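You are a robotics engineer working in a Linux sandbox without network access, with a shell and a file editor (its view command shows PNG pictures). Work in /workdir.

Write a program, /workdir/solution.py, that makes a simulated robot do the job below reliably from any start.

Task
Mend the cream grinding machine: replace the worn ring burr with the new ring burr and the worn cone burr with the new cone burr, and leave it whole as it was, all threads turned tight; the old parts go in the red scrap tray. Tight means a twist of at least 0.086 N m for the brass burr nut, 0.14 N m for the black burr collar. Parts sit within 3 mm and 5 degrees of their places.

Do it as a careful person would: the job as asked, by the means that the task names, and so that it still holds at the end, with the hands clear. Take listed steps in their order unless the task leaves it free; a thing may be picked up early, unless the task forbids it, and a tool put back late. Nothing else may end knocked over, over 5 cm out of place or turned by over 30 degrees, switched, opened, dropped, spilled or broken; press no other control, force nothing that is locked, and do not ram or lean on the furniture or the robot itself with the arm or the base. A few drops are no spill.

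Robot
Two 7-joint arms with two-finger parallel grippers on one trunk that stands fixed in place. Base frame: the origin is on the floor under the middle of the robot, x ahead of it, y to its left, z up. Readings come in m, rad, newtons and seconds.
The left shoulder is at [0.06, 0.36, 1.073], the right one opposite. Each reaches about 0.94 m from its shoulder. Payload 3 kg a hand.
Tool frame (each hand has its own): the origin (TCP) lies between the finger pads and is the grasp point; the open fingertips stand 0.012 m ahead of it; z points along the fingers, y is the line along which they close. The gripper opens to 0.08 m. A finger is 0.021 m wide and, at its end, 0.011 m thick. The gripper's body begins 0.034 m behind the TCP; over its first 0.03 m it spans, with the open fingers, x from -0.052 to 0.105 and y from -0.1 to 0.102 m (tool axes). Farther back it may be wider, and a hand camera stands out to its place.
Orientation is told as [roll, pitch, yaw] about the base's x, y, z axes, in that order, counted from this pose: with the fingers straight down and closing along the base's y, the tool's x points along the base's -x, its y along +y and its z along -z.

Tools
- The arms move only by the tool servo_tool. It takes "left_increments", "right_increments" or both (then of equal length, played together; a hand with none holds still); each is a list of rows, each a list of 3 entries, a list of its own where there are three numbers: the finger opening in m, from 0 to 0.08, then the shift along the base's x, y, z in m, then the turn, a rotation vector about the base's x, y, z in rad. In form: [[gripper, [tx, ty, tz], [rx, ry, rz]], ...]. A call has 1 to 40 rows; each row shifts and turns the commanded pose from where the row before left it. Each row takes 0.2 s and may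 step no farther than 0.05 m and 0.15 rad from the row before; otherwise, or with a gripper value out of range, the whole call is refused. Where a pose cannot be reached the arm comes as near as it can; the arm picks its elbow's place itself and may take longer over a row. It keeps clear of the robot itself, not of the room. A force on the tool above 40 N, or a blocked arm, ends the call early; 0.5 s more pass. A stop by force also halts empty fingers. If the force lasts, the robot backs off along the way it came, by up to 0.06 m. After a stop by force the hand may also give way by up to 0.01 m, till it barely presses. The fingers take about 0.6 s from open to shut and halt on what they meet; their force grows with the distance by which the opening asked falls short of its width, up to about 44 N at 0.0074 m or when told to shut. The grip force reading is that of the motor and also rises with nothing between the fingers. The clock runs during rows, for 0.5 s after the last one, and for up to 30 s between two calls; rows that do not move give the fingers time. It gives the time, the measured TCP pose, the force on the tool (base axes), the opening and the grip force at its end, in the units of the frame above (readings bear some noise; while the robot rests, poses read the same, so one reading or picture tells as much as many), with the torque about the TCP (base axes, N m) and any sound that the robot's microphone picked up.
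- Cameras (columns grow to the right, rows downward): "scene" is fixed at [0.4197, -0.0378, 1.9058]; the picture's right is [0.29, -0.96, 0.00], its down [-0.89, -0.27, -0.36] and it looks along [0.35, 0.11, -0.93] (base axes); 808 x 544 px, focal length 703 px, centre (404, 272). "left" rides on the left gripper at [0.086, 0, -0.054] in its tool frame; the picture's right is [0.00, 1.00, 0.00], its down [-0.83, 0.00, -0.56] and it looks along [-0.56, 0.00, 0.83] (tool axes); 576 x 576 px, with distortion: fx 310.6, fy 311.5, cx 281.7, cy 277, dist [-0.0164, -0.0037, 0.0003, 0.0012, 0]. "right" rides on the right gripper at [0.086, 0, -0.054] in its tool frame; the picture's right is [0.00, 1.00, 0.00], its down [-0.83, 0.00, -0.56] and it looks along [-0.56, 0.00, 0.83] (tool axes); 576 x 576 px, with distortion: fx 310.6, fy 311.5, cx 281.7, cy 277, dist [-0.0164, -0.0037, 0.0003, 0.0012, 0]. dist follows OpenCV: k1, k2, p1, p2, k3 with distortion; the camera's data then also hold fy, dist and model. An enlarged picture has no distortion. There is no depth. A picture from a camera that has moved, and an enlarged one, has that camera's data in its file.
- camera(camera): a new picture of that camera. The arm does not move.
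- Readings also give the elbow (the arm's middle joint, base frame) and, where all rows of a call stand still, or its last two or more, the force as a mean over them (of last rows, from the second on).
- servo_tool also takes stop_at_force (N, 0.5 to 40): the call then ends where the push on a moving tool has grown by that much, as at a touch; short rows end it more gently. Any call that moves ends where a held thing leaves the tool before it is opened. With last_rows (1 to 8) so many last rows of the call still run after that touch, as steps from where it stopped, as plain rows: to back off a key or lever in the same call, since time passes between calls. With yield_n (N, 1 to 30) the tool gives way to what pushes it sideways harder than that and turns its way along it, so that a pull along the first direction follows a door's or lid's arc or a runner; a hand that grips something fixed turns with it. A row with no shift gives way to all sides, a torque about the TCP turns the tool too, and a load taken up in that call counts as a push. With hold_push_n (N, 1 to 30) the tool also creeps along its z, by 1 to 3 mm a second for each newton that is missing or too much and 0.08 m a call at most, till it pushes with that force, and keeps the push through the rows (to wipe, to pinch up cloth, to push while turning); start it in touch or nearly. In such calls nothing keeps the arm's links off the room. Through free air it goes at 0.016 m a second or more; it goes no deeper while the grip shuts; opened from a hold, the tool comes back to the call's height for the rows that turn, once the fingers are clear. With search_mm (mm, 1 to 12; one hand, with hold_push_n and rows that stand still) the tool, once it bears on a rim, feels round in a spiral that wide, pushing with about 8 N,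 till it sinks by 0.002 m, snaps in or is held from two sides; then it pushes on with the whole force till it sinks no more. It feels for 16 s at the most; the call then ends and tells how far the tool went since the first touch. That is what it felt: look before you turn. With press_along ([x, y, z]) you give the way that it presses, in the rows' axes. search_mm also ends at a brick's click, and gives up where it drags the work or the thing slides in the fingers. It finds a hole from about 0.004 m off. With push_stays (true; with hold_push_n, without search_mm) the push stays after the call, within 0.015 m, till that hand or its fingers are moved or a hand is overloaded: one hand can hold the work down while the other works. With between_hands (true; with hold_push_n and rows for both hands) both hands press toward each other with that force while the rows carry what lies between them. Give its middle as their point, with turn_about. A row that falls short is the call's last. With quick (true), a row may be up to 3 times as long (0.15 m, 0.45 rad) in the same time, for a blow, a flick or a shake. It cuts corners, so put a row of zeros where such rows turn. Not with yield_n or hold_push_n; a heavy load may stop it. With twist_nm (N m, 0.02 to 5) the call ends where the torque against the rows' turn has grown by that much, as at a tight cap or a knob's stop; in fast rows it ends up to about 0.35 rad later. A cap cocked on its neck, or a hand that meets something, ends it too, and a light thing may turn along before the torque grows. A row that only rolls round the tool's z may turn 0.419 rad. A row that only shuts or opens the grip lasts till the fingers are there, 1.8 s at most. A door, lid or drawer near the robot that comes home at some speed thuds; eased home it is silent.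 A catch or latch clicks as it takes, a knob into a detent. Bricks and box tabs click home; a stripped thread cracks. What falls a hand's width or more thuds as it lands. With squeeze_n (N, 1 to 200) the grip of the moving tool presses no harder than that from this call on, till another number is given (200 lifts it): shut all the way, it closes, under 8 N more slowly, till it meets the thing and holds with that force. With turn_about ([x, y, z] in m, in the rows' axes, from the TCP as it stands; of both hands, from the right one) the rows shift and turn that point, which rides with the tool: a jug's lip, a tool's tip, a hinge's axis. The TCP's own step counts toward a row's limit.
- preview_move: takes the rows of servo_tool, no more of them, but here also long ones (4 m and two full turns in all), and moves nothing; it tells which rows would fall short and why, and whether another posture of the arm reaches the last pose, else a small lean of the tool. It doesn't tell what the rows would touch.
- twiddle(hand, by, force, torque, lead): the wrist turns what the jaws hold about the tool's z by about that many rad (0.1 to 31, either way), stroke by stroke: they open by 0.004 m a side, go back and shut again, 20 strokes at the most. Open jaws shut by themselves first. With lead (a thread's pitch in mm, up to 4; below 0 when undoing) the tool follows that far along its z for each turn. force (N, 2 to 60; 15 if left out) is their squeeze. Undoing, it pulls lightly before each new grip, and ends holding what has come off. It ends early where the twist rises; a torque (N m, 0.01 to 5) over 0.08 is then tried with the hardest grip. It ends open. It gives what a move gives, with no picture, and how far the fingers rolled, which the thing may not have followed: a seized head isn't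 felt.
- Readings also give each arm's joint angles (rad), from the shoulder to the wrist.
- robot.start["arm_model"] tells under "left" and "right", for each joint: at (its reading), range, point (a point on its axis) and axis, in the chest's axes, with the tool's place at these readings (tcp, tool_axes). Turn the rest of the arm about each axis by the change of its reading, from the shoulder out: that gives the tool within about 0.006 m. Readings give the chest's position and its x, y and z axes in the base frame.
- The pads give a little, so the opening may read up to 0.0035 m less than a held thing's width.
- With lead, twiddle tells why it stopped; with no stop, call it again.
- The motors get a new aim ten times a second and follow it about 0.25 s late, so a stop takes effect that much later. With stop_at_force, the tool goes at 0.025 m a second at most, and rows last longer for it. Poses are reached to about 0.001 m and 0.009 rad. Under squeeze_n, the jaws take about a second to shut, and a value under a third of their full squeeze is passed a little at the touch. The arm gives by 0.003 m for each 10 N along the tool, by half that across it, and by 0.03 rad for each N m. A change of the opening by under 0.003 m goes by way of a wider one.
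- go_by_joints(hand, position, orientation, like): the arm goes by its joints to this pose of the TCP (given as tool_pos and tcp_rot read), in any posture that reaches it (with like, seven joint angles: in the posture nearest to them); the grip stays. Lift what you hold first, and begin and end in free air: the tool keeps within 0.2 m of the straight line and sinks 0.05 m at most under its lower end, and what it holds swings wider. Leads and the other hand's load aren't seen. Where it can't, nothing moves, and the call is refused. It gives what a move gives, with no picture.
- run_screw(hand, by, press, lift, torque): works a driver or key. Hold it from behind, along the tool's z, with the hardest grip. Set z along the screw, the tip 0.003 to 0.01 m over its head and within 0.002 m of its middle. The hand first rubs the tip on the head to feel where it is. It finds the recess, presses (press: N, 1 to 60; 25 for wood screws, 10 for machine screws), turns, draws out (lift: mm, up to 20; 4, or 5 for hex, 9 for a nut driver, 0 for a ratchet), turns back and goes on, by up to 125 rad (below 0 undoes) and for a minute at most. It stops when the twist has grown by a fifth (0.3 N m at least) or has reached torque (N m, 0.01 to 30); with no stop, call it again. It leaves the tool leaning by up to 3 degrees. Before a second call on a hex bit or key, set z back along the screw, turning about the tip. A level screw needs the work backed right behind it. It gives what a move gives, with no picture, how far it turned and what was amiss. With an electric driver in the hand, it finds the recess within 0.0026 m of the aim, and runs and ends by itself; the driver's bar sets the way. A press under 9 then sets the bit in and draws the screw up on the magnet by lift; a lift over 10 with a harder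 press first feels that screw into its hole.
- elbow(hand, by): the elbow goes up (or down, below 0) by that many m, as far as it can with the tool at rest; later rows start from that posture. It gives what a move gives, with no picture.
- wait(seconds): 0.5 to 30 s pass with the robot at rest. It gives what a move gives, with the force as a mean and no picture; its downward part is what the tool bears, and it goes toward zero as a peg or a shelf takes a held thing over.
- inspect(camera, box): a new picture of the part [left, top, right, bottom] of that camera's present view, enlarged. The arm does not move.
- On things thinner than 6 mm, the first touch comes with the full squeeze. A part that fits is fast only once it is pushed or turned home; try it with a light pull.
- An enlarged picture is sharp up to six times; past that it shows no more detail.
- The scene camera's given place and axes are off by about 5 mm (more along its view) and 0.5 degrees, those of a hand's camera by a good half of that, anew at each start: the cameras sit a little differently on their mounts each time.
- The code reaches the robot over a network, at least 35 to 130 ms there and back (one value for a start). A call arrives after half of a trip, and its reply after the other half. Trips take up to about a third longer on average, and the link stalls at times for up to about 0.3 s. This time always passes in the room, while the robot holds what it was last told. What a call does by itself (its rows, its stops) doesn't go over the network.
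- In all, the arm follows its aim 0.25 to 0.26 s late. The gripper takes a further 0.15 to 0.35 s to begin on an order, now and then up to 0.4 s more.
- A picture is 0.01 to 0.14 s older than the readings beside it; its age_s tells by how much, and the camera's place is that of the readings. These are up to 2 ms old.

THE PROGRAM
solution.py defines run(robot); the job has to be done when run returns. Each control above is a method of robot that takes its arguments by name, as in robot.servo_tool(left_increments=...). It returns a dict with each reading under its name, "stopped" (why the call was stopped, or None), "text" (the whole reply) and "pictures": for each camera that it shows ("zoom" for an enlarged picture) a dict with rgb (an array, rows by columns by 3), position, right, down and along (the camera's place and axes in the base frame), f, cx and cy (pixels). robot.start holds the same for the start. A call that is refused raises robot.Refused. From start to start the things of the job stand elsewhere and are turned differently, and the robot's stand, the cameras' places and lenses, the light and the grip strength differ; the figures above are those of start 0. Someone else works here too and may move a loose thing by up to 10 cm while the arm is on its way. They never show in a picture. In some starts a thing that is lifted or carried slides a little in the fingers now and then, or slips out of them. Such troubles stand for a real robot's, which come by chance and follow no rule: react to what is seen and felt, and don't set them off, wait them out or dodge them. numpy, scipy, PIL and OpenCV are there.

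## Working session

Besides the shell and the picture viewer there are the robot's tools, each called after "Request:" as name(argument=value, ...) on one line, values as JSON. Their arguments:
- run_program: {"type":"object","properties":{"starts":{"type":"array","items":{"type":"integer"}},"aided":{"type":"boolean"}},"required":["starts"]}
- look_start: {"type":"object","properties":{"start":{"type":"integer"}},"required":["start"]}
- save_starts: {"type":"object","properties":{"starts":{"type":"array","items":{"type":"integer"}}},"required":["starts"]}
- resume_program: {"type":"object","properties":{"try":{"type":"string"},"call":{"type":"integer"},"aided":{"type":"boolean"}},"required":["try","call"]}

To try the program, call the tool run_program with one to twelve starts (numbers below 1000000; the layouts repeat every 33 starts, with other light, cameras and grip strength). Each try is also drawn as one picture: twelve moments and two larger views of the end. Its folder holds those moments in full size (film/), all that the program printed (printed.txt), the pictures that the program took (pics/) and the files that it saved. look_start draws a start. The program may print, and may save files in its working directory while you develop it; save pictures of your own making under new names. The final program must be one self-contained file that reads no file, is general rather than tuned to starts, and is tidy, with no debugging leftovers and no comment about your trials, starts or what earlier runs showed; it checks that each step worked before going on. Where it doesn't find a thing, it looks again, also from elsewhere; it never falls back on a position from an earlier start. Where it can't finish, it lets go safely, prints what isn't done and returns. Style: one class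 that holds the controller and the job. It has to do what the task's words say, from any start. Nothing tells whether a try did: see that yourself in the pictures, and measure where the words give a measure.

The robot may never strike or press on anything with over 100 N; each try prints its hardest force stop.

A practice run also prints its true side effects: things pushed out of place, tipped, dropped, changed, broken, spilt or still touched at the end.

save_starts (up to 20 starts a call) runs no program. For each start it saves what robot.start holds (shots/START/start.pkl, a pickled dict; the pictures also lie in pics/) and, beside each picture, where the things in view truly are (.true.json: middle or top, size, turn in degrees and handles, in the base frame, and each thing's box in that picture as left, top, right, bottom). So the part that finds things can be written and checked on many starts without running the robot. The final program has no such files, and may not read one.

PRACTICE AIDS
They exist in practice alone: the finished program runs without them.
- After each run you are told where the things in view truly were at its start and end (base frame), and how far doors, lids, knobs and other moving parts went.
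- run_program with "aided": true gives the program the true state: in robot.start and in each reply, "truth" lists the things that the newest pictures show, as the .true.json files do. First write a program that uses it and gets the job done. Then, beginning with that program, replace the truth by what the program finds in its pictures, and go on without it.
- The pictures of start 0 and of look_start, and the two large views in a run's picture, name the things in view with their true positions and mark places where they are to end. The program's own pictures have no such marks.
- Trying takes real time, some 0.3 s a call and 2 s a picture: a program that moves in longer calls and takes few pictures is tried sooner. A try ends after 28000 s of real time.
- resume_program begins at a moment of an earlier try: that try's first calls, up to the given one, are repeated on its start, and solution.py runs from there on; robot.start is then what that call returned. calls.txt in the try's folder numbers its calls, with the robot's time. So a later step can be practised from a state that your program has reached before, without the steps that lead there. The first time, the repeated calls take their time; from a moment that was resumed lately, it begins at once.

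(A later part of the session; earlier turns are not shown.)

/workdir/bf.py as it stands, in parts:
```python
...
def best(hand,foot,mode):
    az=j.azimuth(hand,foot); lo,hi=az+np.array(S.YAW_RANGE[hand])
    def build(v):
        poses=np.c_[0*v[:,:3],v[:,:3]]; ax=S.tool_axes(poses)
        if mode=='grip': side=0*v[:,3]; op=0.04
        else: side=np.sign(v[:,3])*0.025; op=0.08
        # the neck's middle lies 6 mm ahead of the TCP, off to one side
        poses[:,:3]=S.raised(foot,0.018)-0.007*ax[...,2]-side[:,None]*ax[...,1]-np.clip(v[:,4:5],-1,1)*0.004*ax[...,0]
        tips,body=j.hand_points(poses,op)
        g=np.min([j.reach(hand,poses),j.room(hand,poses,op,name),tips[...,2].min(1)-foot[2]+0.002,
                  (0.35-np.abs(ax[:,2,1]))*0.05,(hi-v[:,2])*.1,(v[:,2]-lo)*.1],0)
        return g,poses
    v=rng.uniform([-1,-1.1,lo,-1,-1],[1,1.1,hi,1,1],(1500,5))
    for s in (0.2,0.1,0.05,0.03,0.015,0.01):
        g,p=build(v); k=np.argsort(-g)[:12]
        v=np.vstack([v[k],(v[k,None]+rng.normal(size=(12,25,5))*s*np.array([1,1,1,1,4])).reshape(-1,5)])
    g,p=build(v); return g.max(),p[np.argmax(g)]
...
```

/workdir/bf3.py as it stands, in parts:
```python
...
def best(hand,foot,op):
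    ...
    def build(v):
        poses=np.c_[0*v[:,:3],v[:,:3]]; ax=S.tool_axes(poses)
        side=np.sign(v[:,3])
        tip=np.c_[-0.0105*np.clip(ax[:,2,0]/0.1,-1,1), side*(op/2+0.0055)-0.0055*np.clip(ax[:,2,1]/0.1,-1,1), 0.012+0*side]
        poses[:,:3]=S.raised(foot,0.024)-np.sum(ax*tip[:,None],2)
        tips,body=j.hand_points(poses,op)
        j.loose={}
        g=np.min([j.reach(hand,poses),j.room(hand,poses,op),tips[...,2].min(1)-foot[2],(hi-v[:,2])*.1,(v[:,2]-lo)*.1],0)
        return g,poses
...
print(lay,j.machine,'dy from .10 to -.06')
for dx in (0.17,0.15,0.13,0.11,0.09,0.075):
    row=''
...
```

```bash
cd /workdir && n=$(grep -n "SAY PLANT left" runs/043_start560/log.txt | sed -n 2p | cut -d: -f1); sed -n "$n,$((n+22))p" runs/043_start560/log.txt | sed -E 's/mend>//; s/, /,/g' | cut -c1-330; grep -n "SAY PLANT left" runs/043_start560/log.txt | head -1 | cut -c1-30; tail -c 300 runs/043_start560/calls.txt >/dev/null; ls runs/043_start560/film
```

```text
SAY PLANT left (np.float64(0.004418519154042122),array([ 0.875 ,-0.0013, 0.822 ,-0.938 , 0.578 , 0.8102])) [0.0044 0.0044 0.0044 0.0044 0.0044 0.0044 0.0044 0.0042 0.0044] [0.0619 0.0549 0.0479 0.0408 0.0336 0.0336 0.024  0.0143 0.0046]
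  #122 226.1 plant>set_fingers l n1 p[0.7606,0.2125,0.8363] e[0.8,0.1,0.3] r[-0.003,0.0,-0.257] F[-0.02,-0.15,-0.05] T0.0 E[0.34,0.3,1.23] w0.08 g0.0   cpu15.5
  #123 230.1 plant>go l n17 p[0.8335,0.0599,0.8825] e[1.3,-0.1,0.5] r[-0.942,0.574,0.804] F[0.18,-0.26,0.03] T-0.02 E[0.37,0.33,1.18] w0.08 g0.0  
  #124 231.1 plant>feel_down>home_in l n2 p[0.8335,0.0599,0.8826] e[1.3,-0.1,0.6] r[-0.942,0.574,0.804] F[-0.09,0.02,0.18] T0.01 E[0.37,0.33,1.18] w0.08 g0.0  
  #125 232.1 feel_down>home_in>trim l n2 p[0.8319,0.0602,0.8822] e[0.8,0.1,0.7] r[-0.934,0.581,0.819] F[0.3,-0.1,-0.7] T0.01 E[0.37,0.33,1.18] w0.08 g0.1  
  #126 234.4 plant>feel_down>feel l n9 p[0.8322,0.0604,0.8422] e[1.1,0.3,0.9] r[-0.934,0.581,0.817] F[0.4,0.1,-0.5] T0.01 E[0.38,0.33,1.15] w0.08 g0.1 {'stop_at_force': 4.0} 
  #127 235.8 plant>feel_down>feel l n4 p[0.8315,0.0604,0.8248] e[0.4,0.3,-0.3] r[-0.934,0.581,0.817] F[-0.3,-0.8,-0.3] T0.0 E[0.38,0.32,1.14] w0.08 g0.1 {'stop_at_force': 4.0} 
  #128 236.8 plant>feel_down>trim l n2 p[0.8326,0.0597,0.8264] e[0.9,-0.1,0.3] r[-0.939,0.576,0.81] F[-0.4,0.0,0.0] T0.0 E[0.38,0.32,1.14] w0.08 g0.0  
  #129 239.2 plant>feel l n9 p[0.8332,0.0603,0.8196] e[1.5,0.5,3.5] r[-0.937,0.576,0.81] F[0.0,-0.5,-0.1] T0.03 E[0.38,0.32,1.13] w0.08 g0.1 {'stop_at_force': 3.0} stopped in row 9 (left hand): the force on the tool changed by as much as was asked; the commanded pose now lies on the row's line,as far along as the tool got
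  #130 240.1 _run_code>plant l n2 p[0.8328,0.0603,0.8194] e[1.1,0.5,1.8] r[-0.936,0.578,0.812] F[1.1,0.5,3.4] T-0.01 E[0.38,0.32,1.13] w0.0799 g0.0  
  #131 241.6 _run_code>plant l n21 p[0.8386,0.0547,0.8212] e[-35.9,56.2,3.6] r[-0.923,0.581,0.817] F[-1.2,0.9,3.5] T0.0 E[0.38,0.32,1.13] w0.08 g0.0 {'stop_at_force': 10.0} stopped in row 5 (left hand): the force on the tool changed by as much as was asked; the commanded pose now lies on the row's line,as far along as the tool g
  #132 243.6 plant>back_up l n7 p[0.838,0.0536,0.8803] e[1.7,0.5,2.7] r[-0.929,0.579,0.813] F[-0.02,-0.2,-0.06] T-0.03 E[0.37,0.32,1.17] w0.0802 g0.2  
  #133 PIC 33 left zoom find>look_at>close_up
      locate ['cone'] (0.004,0.002,0.05) foot [0.8073 0.0596 0.7508] moved [-4.3  3.5 -1.3] lean 0.4 seen 0.55 [('new cone burr',[0.807,0.06,0.764],0.752,0)]
    -> has_colour ['new cone'] True
      locate ['cone'] (0.002,0.002,0.04) foot [0.8068 0.0591 0.7486] moved [-0.6 -0.6 -0.3] lean 2.8 seen 0.55 [('new cone burr',[0.807,0.06,0.764],0.752,0)]
    -> look_at ['left','new cone'] False
BEGIN search new cone [0.8117 0.0561 0.7519]
  #134 252.3 viewpoints>look_over>go l n18 p[0.7377,0.0866,0.9499] e[2.7,0.9,3.2] r[0.005,-0.007,-0.384] F[-0.04,-0.2,0.1] T0.04 E[0.31,0.26,1.26] w0.0802 g0.1   cpu4.8
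  #135 PIC 34 left left search>spot_part>picture
  #136 PIC 35 left zoom spot_part>look_at>close_up
      locate ['cone'] (0.006,0.002,0.05) foot [0.8057 0.0604 0.7529] moved [ 1.1 -1.   1. ] lean 1.4 seen 0.92 [('new cone burr',[0.807,0.06,0.764],0.752,0)]
    -> has_colour ['new cone'] True
209:SAY PLANT left (np.float64
00_0s.png
01_12s.png
02_37s.png
03_57s.png
04_81s.png
05_101s.png
06_129s.png
07_154s.png
08_200s.png
09_252s.png
10_331s.png
11_392s.png
```

```bash
cd /workdir && sed -e 's/S.raised(foot,0.024)-np.sum/S.raised(foot,0.023)+0.0085*np.array([0.2,-0.98 if hand=="left" else 0.98,0])-np.sum/' -e 's/(0.17,0.15,0.13,0.11,0.09,0.075)/(0.15,0.13,0.11,0.09,0.075)/' bf3.py > bf4.py && (python3 bf4.py 32 > b1.txt & python3 bf4.py 1 > b2.txt; wait); paste b1.txt b2.txt | cut -c1-200
```

```text
32 [ 0.763 -0.04   0.752] dy from .10 to -.06	1 [0.713 0.01  0.752] dy from .10 to -.06
0.15     5    1   -6  -10  -12   -8   -2    2    6	0.15    23   23   18   12    8    8    8   10   13
0.13    14    5    1   -6   -8   -4    1    5    9	0.13    23   22   17   11    9    7    9   10   15
0.11    15   10    4   -2   -7   -5    1    3    9	0.11    23   23   17   10    8    7    8    9   15
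0.09    21   15    8   -0   -8  -10   -5    2   10	0.09    23   23   22   10    5   -2    2    8   18
0.075    23   19   10    1  -10  -15   -5    1   11	0.075    23   23   18   11    2   -6   -1    9   18
(np.float64(0.0007456657284769615), array([ 0.883, -0.015,  0.826,  1.02 ,  0.217, -2.725])) (np.float64(-0.00218208216361393), array([ 0.884,  0.006,  0.792,  0.703,  0.113, -2.441]))	(np.float64(0.0
```

```bash
cd /workdir && sed -e 's/S.raised(foot,0.018)-0.007\*ax\[...,2\]/S.raised(foot,0.0195)-0.0105*ax[...,2]/' -e 's/-1,1)\*0.004\*ax/-1,1)*0.007*ax/' -e 's/op=0.04/op=0.03/' -e 's/0.35-np.abs/0.6-np.abs/' -e 's/for s in (0.2,0.1,0.05,0.03,0.015,0.01)/for s in (0.2,0.2,0.1,0.1,0.05,0.05,0.03,0.015,0.01)/' bf.py > bf5.py && echo "foot=j.machine+(0.112,0.049,0); j.loose={name:(foot,S.UP)}; g,p=best('left',foot,'grip'); print(g,p,S.tool_axes(p)[2])" >> bf5.py && (python3 bf5.py 32 grip > b1.txt & python3 bf5.py 1 grip > b2.txt; wait); paste b1.txt b2.txt | cut -c1-220
```

```text
32 [ 0.763 -0.04   0.752] grip dy from .10 to -.04	1 [0.713 0.01  0.752] grip dy from .10 to -.04
0.15     2   -5  -11  -18  -20  -11   -6   -2	0.15    18   16   10    9    6    2    5    8
0.13     7    2   -3   -8  -11   -7   -2    2	0.13    18   15   13   11    8    5    7   10
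0.11    13   10    3   -3  -10   -7   -3    2	0.11    19   16   13   10    7    5    6    9
0.09    16   12   10    2   -8  -12   -6    5	0.09    19   18   13    9    4   -2    0    8
0.075    18   14    6   -1   -8  -15   -6   -1	0.075    19   18   10    4   -1   -6   -1    0
-0.0009101805573379362 [ 0.87   0.01   0.783 -0.517  0.64   1.274] [ 0.598 -0.396 -0.697]	0.011977515568836415 [ 0.822  0.06   0.784  0.299 -0.582 -2.023] [-0.55   0.246 -0.798]
```

```bash
cd /workdir && ls && wc -l src/*.py src_037/*.py && diff -r src_037 src
```

```text
as1.py
as2.py
b1.txt
b2.txt
bf.py
bf2.py
bf3.py
bf4.py
bf5.py
build.sh
c.sh
c1.out
c2.out
cal.out
cal.pkl
col.pkl
col.py
col2.py
cover.py
cover2.py
cover3.py
cover4.py
dbg1.py
e1.py
e10.py
e2.py
e3.py
e4.py
e5.py
e6.py
e7.py
e8.py
e9.py
ed.py
elb.py
handview.py
idx.py
jumps.py
lg.sh
m_cone.txt
m_ring.txt
map5.py
mkres.py
mont.py
my.py
o1
o2
o556.py
off.py
old
pics
plan.out
plantest.py
pr.sh
prof.py
prof2.py
pv.py
rtest.py
runs
shots
slips.py
solution.py
src
src_037
src_shift
start0
t1.py
t10.py
t11.py
t12.py
t13.py
t14.py
t15.py
t16.py
t2.py
t20.py
t21.py
t22.py
t23.py
t3.py
t30.py
t31.py
t32.py
t33.py
t34.py
t35.py
t36.py
t4.py
t5.py
t560.py
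t6.py
t7.py
t8.py
t9.py
tr.py
tw.py
v
v.png
v556.png
vis.py
x21.py
x22.py
x24.py
x25.py
x26.py
x27.py
xlib.py
   210 src/00_head.py
   360 src/05_pictures.py
   110 src/10_motion.py
   448 src/20_plan.py
   350 src/30_see.py
   393 src/40_job.py
     4 src/80_run.py
   111 src/90_dev.py
   209 src_037/00_head.py
   360 src_037/05_pictures.py
   110 src_037/10_motion.py
   419 src_037/20_plan.py
   349 src_037/30_see.py
   380 src_037/40_job.py
     4 src_037/80_run.py
   111 src_037/90_dev.py
  3928 total
diff -r src_037/00_head.py src/00_head.py
7a8
> from functools import partial
diff -r src_037/10_motion.py src/10_motion.py
42,43c42,43
<             rows = max(np.linalg.norm(change[:3]) / (speed * ROW_TIME),
<                        np.linalg.norm(change[3:]) / turn)
---
>             angle = np.hypot(abs(change[3]) + abs(change[5]), change[4])  # at the most
>             rows = max(np.linalg.norm(change[:3]) / (speed * ROW_TIME), angle / turn)
diff -r src_037/20_plan.py src/20_plan.py
244,249c244,247
<         turns = self.poses_at(hand, name, foot, lattice((0.5, 0.5), 0.16))[:, 3:]
<         for step in (0.1, 0.05, 0.025, 0.012, 0.006):
<             poses = np.c_[0 * turns, turns]
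<             closing, along = np.moveaxis(tool_axes(poses), -1, 0)[1:]
<             closing = closing * np.sign(closing @ (self.shoulder[hand] - foot))[:, None]
<             poses[:, :3] = raised(foot, shape["height"] - 0.0055) - FINGER_TIP * along \
---
> 
>         def place(axes):
>             closing = axes[..., 1] * np.sign(axes[..., 1] @ (self.shoulder[hand] - foot))[:, None]
>             return raised(foot, shape["height"] - 0.0055) - FINGER_TIP * axes[..., 2] \
251,252c249,277
<             gaps = np.min([self.reach(hand, poses), self.room(hand, poses, WALL_OPENING, name),
<                            self.hand_points(poses, WALL_OPENING)[0][..., 2].min(1) - foot[2]], 0)
---
> 
>         return self.dragging_pose(hand, name, WALL_OPENING, 0.5, place)
> 
>     def pinning_pose(self, hand, name):
>         """How one open finger best presses on top of a small part: (least gap, pose), or None."""
>         if kind_of(name) not in ("cone", "nut"):
>             return None
>         points = surface(name, *self.loose[name])
>         top = points[points[:, 2] > points[:, 2].max() - 0.0005].mean(0)
> 
>         def place(side, axes):
>             rise = np.clip(axes[:, 2] / 0.1, -1, 1)
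>             lowest = (0.0, side * 0.0455, FINGER_TIP) - rise * (0.0105, 0.0055, 0.0)
>             return top - np.sum(axes * lowest[:, None], 2)
> 
>         options = [self.dragging_pose(hand, name, 0.08, 0.85, partial(place, s)) for s in (-1, 1)]
>         return max(filter(None, options), key=lambda option: option[0], default=None)
> 
>     def dragging_pose(self, hand, name, opening, tilt, place):
>         """The roomiest pose from which to drag a part, where place(tool axes) gives the TCP."""
>         foot = self.loose[name][0]
>         turns = self.poses_at(hand, name, foot, lattice((tilt, tilt), 0.16))[:, 3:]
>         low, high = self.turns_of(hand, foot, 2) + (-0.2, 0.2)
>         for step in (0.1, 0.05, 0.025, 0.012, 0.006):
>             turns = np.clip(turns, (-1, -1, low), (1, 1, high))
>             poses = np.c_[place(tool_axes(np.c_[0 * turns, turns])), turns]
>             tips = self.hand_points(poses, opening)[0]
>             gaps = np.min([self.reach(hand, poses), self.room(hand, poses, opening, name),
>                            tips[..., 2].min(1) - self.ground(foot)], 0)
256c281,283
<         return (gap, pose) if gap > 0 and self.drag_way(hand, name, pose) is not None else None
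---
>         if gap > 0 and self.drag_way(hand, name, pose, opening) is not None:
>             return gap, pose
>         return None
258c285
<     def drag_way(self, hand, name, pose):
---
>     def drag_way(self, hand, name, pose, opening):
260a288
>         foot = np.r_[foot[:2], self.machine[2]]
263c291,292
<         for k in np.argsort(np.linalg.norm(spots - foot, axis=1) - 2 * merit):
---
>         lengths = np.linalg.norm(spots - foot, axis=1)
>         for k in [k for k in np.argsort(lengths - 2 * merit) if lengths[k] > 0.02]:
267c296
<                              self.reach(hand, poses), self.room(hand, poses, WALL_OPENING, name)])
---
>                              self.reach(hand, poses), self.room(hand, poses, opening, name)])
diff -r src_037/30_see.py src/30_see.py
326c326,327
<         if secured and np.linalg.norm(foot - home) < 0.002 and lean_of(axis) < 0.06:
---
>         off = (foot - home) / (0.008, 0.008, 0.002)  # the machine may have shifted with it
>         if secured and np.linalg.norm(off) < 1 and lean_of(axis) < 0.06:
diff -r src_037/40_job.py src/40_job.py
169c169
<         shift = None if pose is None else self.drag_way(hand, name, pose)
---
>         shift = None if pose is None else self.drag_way(hand, name, pose, WALL_OPENING)
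182a183,195
>     def rake(self, hand, name, plan):
>         """Pin a small part that no hand gets round under a fingertip, and draw it into the open."""
>         pose = self.approach(hand, name, plan, 0.08)
>         shift = None if pose is None else self.drag_way(hand, name, pose, 0.08)
>         if shift is None:
>             return
>         if self.feel_down(hand, name, raised(pose, 0.004)) and self.feel(hand, -0.01, speed=0.006):
>             self.travel(hand, raised(self.aim[hand], -0.002), 0.01)
>             self.travel(hand, self.aim[hand] + np.r_[shift, 0, 0, 0], 0.02, stop_at_force=10.0)
>             foot, axis = self.loose[name]
>             self.loose[name] = (foot + (self.measured(hand) - pose)[:3] * (1, 1, 0), axis)
>         self.back_up(hand)
> 
279c292
<                           (self.awkward_pose, self.pick)):
---
>                           (self.awkward_pose, self.pick), (self.pinning_pose, self.rake)):
diff -r src_037/90_dev.py src/90_dev.py
99c99
<             if name in ("bring", "fit", "pick", "drag", "lift_off", "search", "set_down"):
---
>             if name in ("bring", "fit", "pick", "drag", "rake", "lift_off", "search", "set_down"):
102c102
<             if name not in ("bring", "fit", "pick", "drag", "lift_off", "set_down"):
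---
>             if name not in ("bring", "fit", "pick", "drag", "rake", "lift_off", "set_down"):
106c106
<     for name in "bring fit pick drag lift_off search set_down look_at spot_part spot_tray has_colour is_mistaken find_on_machine survey calibrate place_machine".split():
---
>     for name in "bring fit pick drag rake lift_off search set_down look_at spot_part spot_tray has_colour is_mistaken find_on_machine survey calibrate place_machine".split():
```

```bash
cd /workdir && cat src_037/00_head.py src_037/10_motion.py
```

```text
"""Change the ring burr and the cone burr of the grinding machine.

A tool pose is [x, y, z, roll, pitch, yaw] in the base frame, with the yaw not wrapped.
Every part is round, so its place is the middle of its foot and the direction of its axis.
Things are found by laying their known outlines on the edges of a picture.
"""
import itertools

import cv2
import numpy as np
from scipy.spatial.transform import Rotation

HANDS = ("left", "right")
UP = np.array([0.0, 0.0, 1.0])
TOOL_DOWN = np.diag([-1.0, 1.0, -1.0])
ROW_TIME = 0.2

# The robot, in m and rad.
ARM_LENGTH, WRIST_BACK, WRIST_SIDE = 0.7194, 0.207, 0.088
YAW_RANGE = {"left": (-3.45, 1.9), "right": (-1.9, 3.45)}  # from the line shoulder - hand
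LOW_PITCH_RANGE = (-0.45, 0.9)  # how far the hand can lean close to a table
FINGER_TIP, PALM, WALL_OPENING = 0.012, 0.034, 0.0215
HAND_BODY = np.array([point for xs, half_y, count, zs in (
    ((-0.025, 0.0, 0.025), 0.102, 11, (-0.034,)),  # the gripper's body
    ((-0.039, 0.039), 0.102, 11, (-0.051,)),
    ((-0.047, 0.047), 0.102, 11, (-0.067,)),
    ((-0.052, 0.052), 0.102, 11, (-0.083, -0.103)),
    ((-0.052,), 0.021, 3, (-0.048, -0.064)),  # its plug
    ((0.088, 0.102), 0.021, 3, (-0.052,)),  # the camera
    ((0.06, 0.078, 0.116), 0.021, 3, (-0.071, -0.09)),
    ((-0.056, 0.0, 0.056), 0.09, 5, (-0.125, -0.155)),  # the wrist
) for point in itertools.product(xs, np.linspace(-half_y, half_y, count), zs)])
UPRIGHT = [(0.0, 0.0)]  # choices of the tool's roll and pitch
SLIGHT = UPRIGHT + [(0.0, -0.15), (0.0, 0.15), (-0.15, 0.0), (0.15, 0.0)]
PITCHED = [(0.0, pitch / 10) for pitch in range(-5, 6)]
LEANING = [(roll / 10, pitch / 10) for roll in range(-2, 3) for pitch in range(-6, 7)]

# Parts, in m and N m. grip: height of the TCP over the foot; width: between the pads;
# seat: height of the foot over the machine's foot; clear: the same where it is just free of
# the machine; pitch and turns: its thread; twists: that to tighten it with, and that to check
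# it with; bore: radius of its opening at the top; mouth: that of the opening in its foot.
SHAPES = {
    "hopper": dict(radius=0.029, height=0.070, grip=0.043, width=0.058, seat=0.140, clear=0.157),
    "collar": dict(radius=0.030, height=0.038, grip=0.024, width=0.060, seat=0.114, clear=0.157,
                   bore=0.0245, pitch=0.002, turns=2, twists=(0.22, 0.17)),
    "ring": dict(radius=0.023, height=0.024, grip=0.0235, width=0.046, seat=0.112, clear=0.157,
                 bore=0.016, mouth=0.0175),
    "nut": dict(radius=0.0105, height=0.016, grip=0.0148, width=0.020, seat=0.139, clear=0.150,
                mouth=0.0038, pitch=0.001, turns=6, twists=(0.16, 0.11)),
    "cone": dict(radius=0.016, height=0.024, grip=0.026, width=0.020, seat=0.115, clear=0.150),
}
OLD_BUILD = ("worn cone", "nut", "worn ring", "collar", "hopper")
NEW_BUILD = ("new cone", "nut", "new ring", "collar", "hopper")
BARE_MACHINE = [("seat", 0.112), ("shaft", 0.112)]

# Half sections in mm: radius, height, and how the circle at that corner shows in a picture.
HIDDEN, SHARP, ROUNDED = range(3)
PROFILES = {
    "hopper": ((0, 0, 0), (24.2, 0.5, 1), (24.2, 12, 0), (29, 22, 2), (29, 62.4, 1), (29, 68.5, 1),
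               (27.5, 70, 1), (0, 70, 0)),
    "collar": ((27, 0, 0), (29.8, 0, 1), (29.8, 37, 1), (28.9, 38, 1), (25.5, 38, 1), (24.5, 37, 1),
               (24.5, 26, 0), (19, 26, 1), (19, 22, 1), (27, 22, 0)),
    "ring": ((17, 0, 0), (23, 0.5, 1), (23, 23.5, 1), (16, 24, 0), (12, 10, 0)),
    "nut": ((0, 12, 0), (3, 12, 0), (3, 0.8, 1), (3.8, 0, 1), (9.5, 0, 1), (10.4, 0.8, 1),
            (10.5, 11.7, 2), (8.95, 15, 1), (0, 16, 0)),
    "cone": ((4.4, 0, 0), (15.5, 0, 1), (15.8, 4.2, 2), (9, 12, 0), (8, 24, 0), (4.4, 24, 1)),
    "seat": ((0, 0, 0), (27, 0, 1), (27, 9, 1), (26, 10, 1), (24.4, 10, 1), (23.3, 9, 1),
             (23.3, 1, 0), (0, 1, 0)),
    "shaft": ((0, 0, 0), (11.9, 2.8, 1), (4, 3, 1), (4, 25, 1), (3, 25, 1), (3, 35, 1), (2, 36, 1),
              (0, 36, 0)),
}
# Brightness, redness and blueness against those of the board: the mean and its spread.
TINTS = {
    "new": ((-0.15, -0.10, 0.20), (0.45, 0.05, 0.07)),
    "worn": ((-1.35, 0.23, -0.01), (0.45, 0.15, 0.1)),
    "nut": ((-0.65, 0.13, -0.56), (0.45, 0.08, 0.16)),
    "collar": ((-1.35, -0.04, 0.08), (0.4, 0.09, 0.14)),
    "hopper": ((-1.0, 0.10, 0.07), (0.35, 0.12, 0.1)),
}
# Boxes of the machine round its shaft (the spout is at -x): x from and to, y from and to, height.
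MACHINE_BOXES = ((-0.054, 0.051, -0.056, 0.051, 0.112), (-0.089, 0.053, -0.053, 0.053, 0.013),
                 (-0.082, -0.05, -0.012, 0.012, 0.104))
# Boxes to keep out of, round the board: middle, half sizes and height.
SURROUNDINGS = (((0.7, 0, 0), (0.5, 2.0), 0.06), ((0.712, 0, 0), (0.5, 2.0), 0.26),
                ((0, -1.06, 0), (2.0, 0.5), 2.0))
BOARD_HALF, BOARD_THICKNESS = (0.155, 0.34), 0.012
TRAY_HALF, TRAY_HEIGHT, TRAY_FLOOR = (0.05, 0.07), 0.026, 0.004


def rotation(pose):
    return Rotation.from_euler("xyz", np.asarray(pose)[..., 3:])


def tool_axes(pose):
    """Matrices whose columns are the tool's x, y and z in the base frame."""
    return rotation(pose).as_matrix() @ TOOL_DOWN


def raised(pose, height):
    pose = np.array(pose, float)
    pose[..., 2] += height
    return pose


def turned(angle):
    """The matrix of a turn about the vertical."""
    cos, sin = np.cos(angle), np.sin(angle)
    return np.array([[cos, -sin, 0.0], [sin, cos, 0.0], [0.0, 0.0, 1.0]])


def standing(axis):
    """The least turn that takes the vertical to this axis, as a matrix."""
    normal = np.cross(UP, axis)
    size = np.linalg.norm(normal)
    normal = normal / size if size > 1e-9 else np.array([1.0, 0.0, 0.0])
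    return Rotation.from_rotvec(normal * np.arctan2(size, axis[2])).as_matrix()


def lean_of(axis):
    return np.arctan2(np.hypot(*axis[:2]), axis[2])


def askew(axis):
    """The pitch by which an axis, given in the tool frame, leans when the tool points down."""
    return np.arctan2(-axis[..., 0], -axis[..., 2])


def lattice(halves, step):
    """Points a step apart that fill a box round the origin."""
    lines = [step * np.arange(-int(half / step), int(half / step) + 1) for half in halves]
    return np.stack(np.meshgrid(*lines, indexing="ij"), -1).reshape(-1, len(lines))


def within(points, middle, yaw, halves):
    """Which of the points lie over a level rectangle."""
    return np.all(np.abs((points - middle) @ turned(yaw))[..., :2] < halves, -1)


def beyond(first, second):
    """Signed distance from a corner, given those from its two faces."""
    return np.sqrt(np.maximum(first, 0) ** 2 + np.maximum(second, 0) ** 2) \
        + np.minimum(np.maximum(first, second), 0)


def clearance(points, obstacles):
    """Signed distance from each point to the nearest obstacle."""
    x, y, z = np.moveaxis(points, -1, 0).copy()
    nearest = np.full(np.shape(z), np.inf)
    for middle, halves, yaw, rounding, top in obstacles:
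        ahead, aside, cos, sin = x - middle[0], y - middle[1], np.cos(yaw), np.sin(yaw)
        flat = beyond(np.abs(cos * ahead + sin * aside) - halves[0],
                      np.abs(cos * aside - sin * ahead) - halves[1])
        nearest = np.minimum(nearest, beyond(flat - rounding, z - top))
    return nearest


def kind_of(name):
    return name.split()[-1]


def shape_of(name):
    return SHAPES[kind_of(name)]


def size_of(name):
    """The radius of the ball round a part."""
    return np.hypot(shape_of(name)["radius"], shape_of(name)["height"] / 2)


def middle_of(name, foot, axis):
    return foot + axis * shape_of(name)["height"] / 2


def gape(name):
    """The opening with which the fingers go round a part."""
    return shape_of(name)["width"] + 0.02


def headroom(name):
    """How high to carry a part over things, as it may slide down in the fingers."""
    return 0.012 + 0.28 * shape_of(name)["height"]


def stack_of(names):
    """Parts at their seats, as pieces for an outline."""
    return [(kind_of(name), shape_of(name)["seat"]) for name in names]


def quarter_turns(name, lean):
    """How a part let go with this lean settles: upright (0), on its side (1) or its head (2)."""
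    tipping = np.arctan2(shape_of(name)["radius"], shape_of(name)["height"] / 2)
    return np.digitize(lean, (0.75 * tipping, np.pi - tipping))


def resting(name, spot, axis):
    """The foot and axis with which a part comes to rest when it is let go over a spot like this."""
    shape, turns = shape_of(name), quarter_turns(name, lean_of(axis))
    if turns != 1:
        return (raised(spot, shape["height"]), -UP) if turns else (spot, UP)
    axis = axis * (1, 1, 0) / np.hypot(*axis[:2])
    return raised(spot, shape["radius"]) - axis * shape["height"] / 2, axis


def surface(name, foot, axis):
    """Points round the corners of a part."""
    angles = np.linspace(0, 2 * np.pi, 16, endpoint=False)
    points = [np.c_[r * np.cos(angles), r * np.sin(angles), z + 0 * angles]
              for r, z, _ in PROFILES[kind_of(name)]]
    return foot + np.vstack(points) / 1000 @ standing(axis).T
    # ------------------------------------------------------------------ moving

    def azimuth(self, hand, place):
        offset = np.asarray(place)[..., :2] - self.shoulder[hand][:2]
        return np.arctan2(offset[..., 1], offset[..., 0])

    def measured(self, hand):
        """The hand's pose as read, with the yaw unwrapped by the last joint."""
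        pose = np.r_[self.now[hand + "_tool_pos"], self.now[hand + "_tcp_rot"]]
        last_joint = self.now[hand + "_joint angles"][6]
        rough = self.azimuth(hand, pose) + (last_joint if hand == "left" else -last_joint)
        pose[5] += 2 * np.pi * np.round((rough - pose[5]) / (2 * np.pi))
        return pose

    def servo(self, hand, poses, **options):
        """Play one row for each pose. Returns why the arm stopped short, or None."""
        for first in range(0, len(poses), 40):
            way = np.array([self.aim[hand], *poses[first:first + 40]])
            shifts = np.diff(np.round(way[:, :3], 4), axis=0)
            turns = (rotation(way[1:]) * rotation(way[:-1]).inv()).as_rotvec()
            rows = [[self.opening[hand], np.round(s, 4).tolist(), np.round(t, 5).tolist()]
                    for s, t in zip(shifts, turns)]
            reply = self.robot.servo_tool(**{hand + "_increments": rows}, **options)
            self.now.update(reply)
            stop = reply["stopped"] or ("out of reach" if "out of reach" in reply["text"] else None)
            if not stop:
                self.aim[hand] = way[-1]
                continue
            here = self.measured(hand)
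            line = way[-1] - way[0]
            if "row's line" in stop and np.any(line[:3]):
                here = way[0] + line * ((here - way[0])[:3] @ line[:3]) / (line[:3] @ line[:3])
            self.aim[hand] = here
            return stop
        return None

    def travel(self, hand, goals, speed=0.2, turn=0.14, settle=1, **options):
        """Go straight from goal to goal, then stand still for some rows."""
        poses, at = [], self.aim[hand]
        for goal in np.atleast_2d(goals):
            change = goal - at
            rows = max(np.linalg.norm(change[:3]) / (speed * ROW_TIME),
                       np.linalg.norm(change[3:]) / turn)
            rows = int(np.ceil(rows - 1e-6))
            poses += [at + change * (k + 1) / rows for k in range(rows)]
            at = goal
        return self.servo(hand, poses + [at] * settle, **options)

    def tuck_elbow(self, hand):
        """Raise the elbow if it has swung outwards."""
        wrist = self.wrist(hand, self.aim[hand]) - self.shoulder[hand]
        outward = np.cross(UP, wrist) / np.hypot(*wrist[:2]) * np.sign(self.shoulder[hand][1])
        if (self.now[hand + "_elbow"] - self.shoulder[hand]) @ outward > 0.045:
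            self.now.update(self.robot.elbow(hand=hand, by=0.1))

    def feel(self, hand, height, force=3.0, speed=0.012):
        """Go up or down by this height. True if the hand met something on the way."""
        goal = raised(self.aim[hand], height)
        return self.travel(hand, goal, speed, settle=0, stop_at_force=force) is not None

    def home_in(self, hand, goal, tolerance):
        return not self.travel(hand, goal, 0.08, settle=2) and self.trim(hand, goal, tolerance)

    def trim(self, hand, goal, tolerance):
        """Steer the measured pose onto the goal against the joints' friction. False if stopped."""
        for gain in (0.8, 0.6, 0.6, 0.5):
            error = goal - self.measured(hand)
            if np.linalg.norm(error[:2]) < tolerance and np.abs(error[2:5]).max() < 0.008 \
                    and abs(error[2]) < 0.001:
                break
            if self.travel(hand, self.aim[hand] + gain * error):
                return False
        return True

    def set_fingers(self, hand, opening, **options):
        self.opening[hand] = float(np.clip(opening, 0.0, 0.08))
        self.servo(hand, [self.aim[hand]], **options)
        return self.now[hand + "_width"]

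    def grip(self, hand, name, squeeze=30):
        """Shut the fingers. True if what they hold is as wide as the part."""
        self.set_fingers(hand, 0.0, squeeze_n=squeeze)
        for _ in range(3):
            if self.now[hand + "_grasp_force"] > 0.6 * min(squeeze, 30):
                break
            self.servo(hand, [self.aim[hand]] * 2)
        return self.holds(hand, name)

    def holds(self, hand, name):
        shape = shape_of(name)
        least, most = shape["width"], 2 * shape["radius"]
        if self.slanted[hand]:
            least, most = min(least, shape["height"]), 2 * size_of(name)
        return least - 0.004 < self.now[hand + "_width"] < most + 0.003

    def release(self, hand):
        if self.held[hand] == "hopper":
            self.hopper_yaw += self.aim[hand][5]
        self.held[hand] = None
        self.set_fingers(hand, self.now[hand + "_width"] + 0.012)

    def force(self, hand):
        """The mean force on the resting tool."""
        self.servo(hand, [self.aim[hand]] * 3)
        return np.array(self.now[hand + "_mean force"])

    def feel_round(self, hand, width):
        """Press the held part down lightly and feel for the way in."""
        self.servo(hand, [self.aim[hand]] * 2, hold_push_n=8, search_mm=width)
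        self.aim[hand] = self.measured(hand)
```

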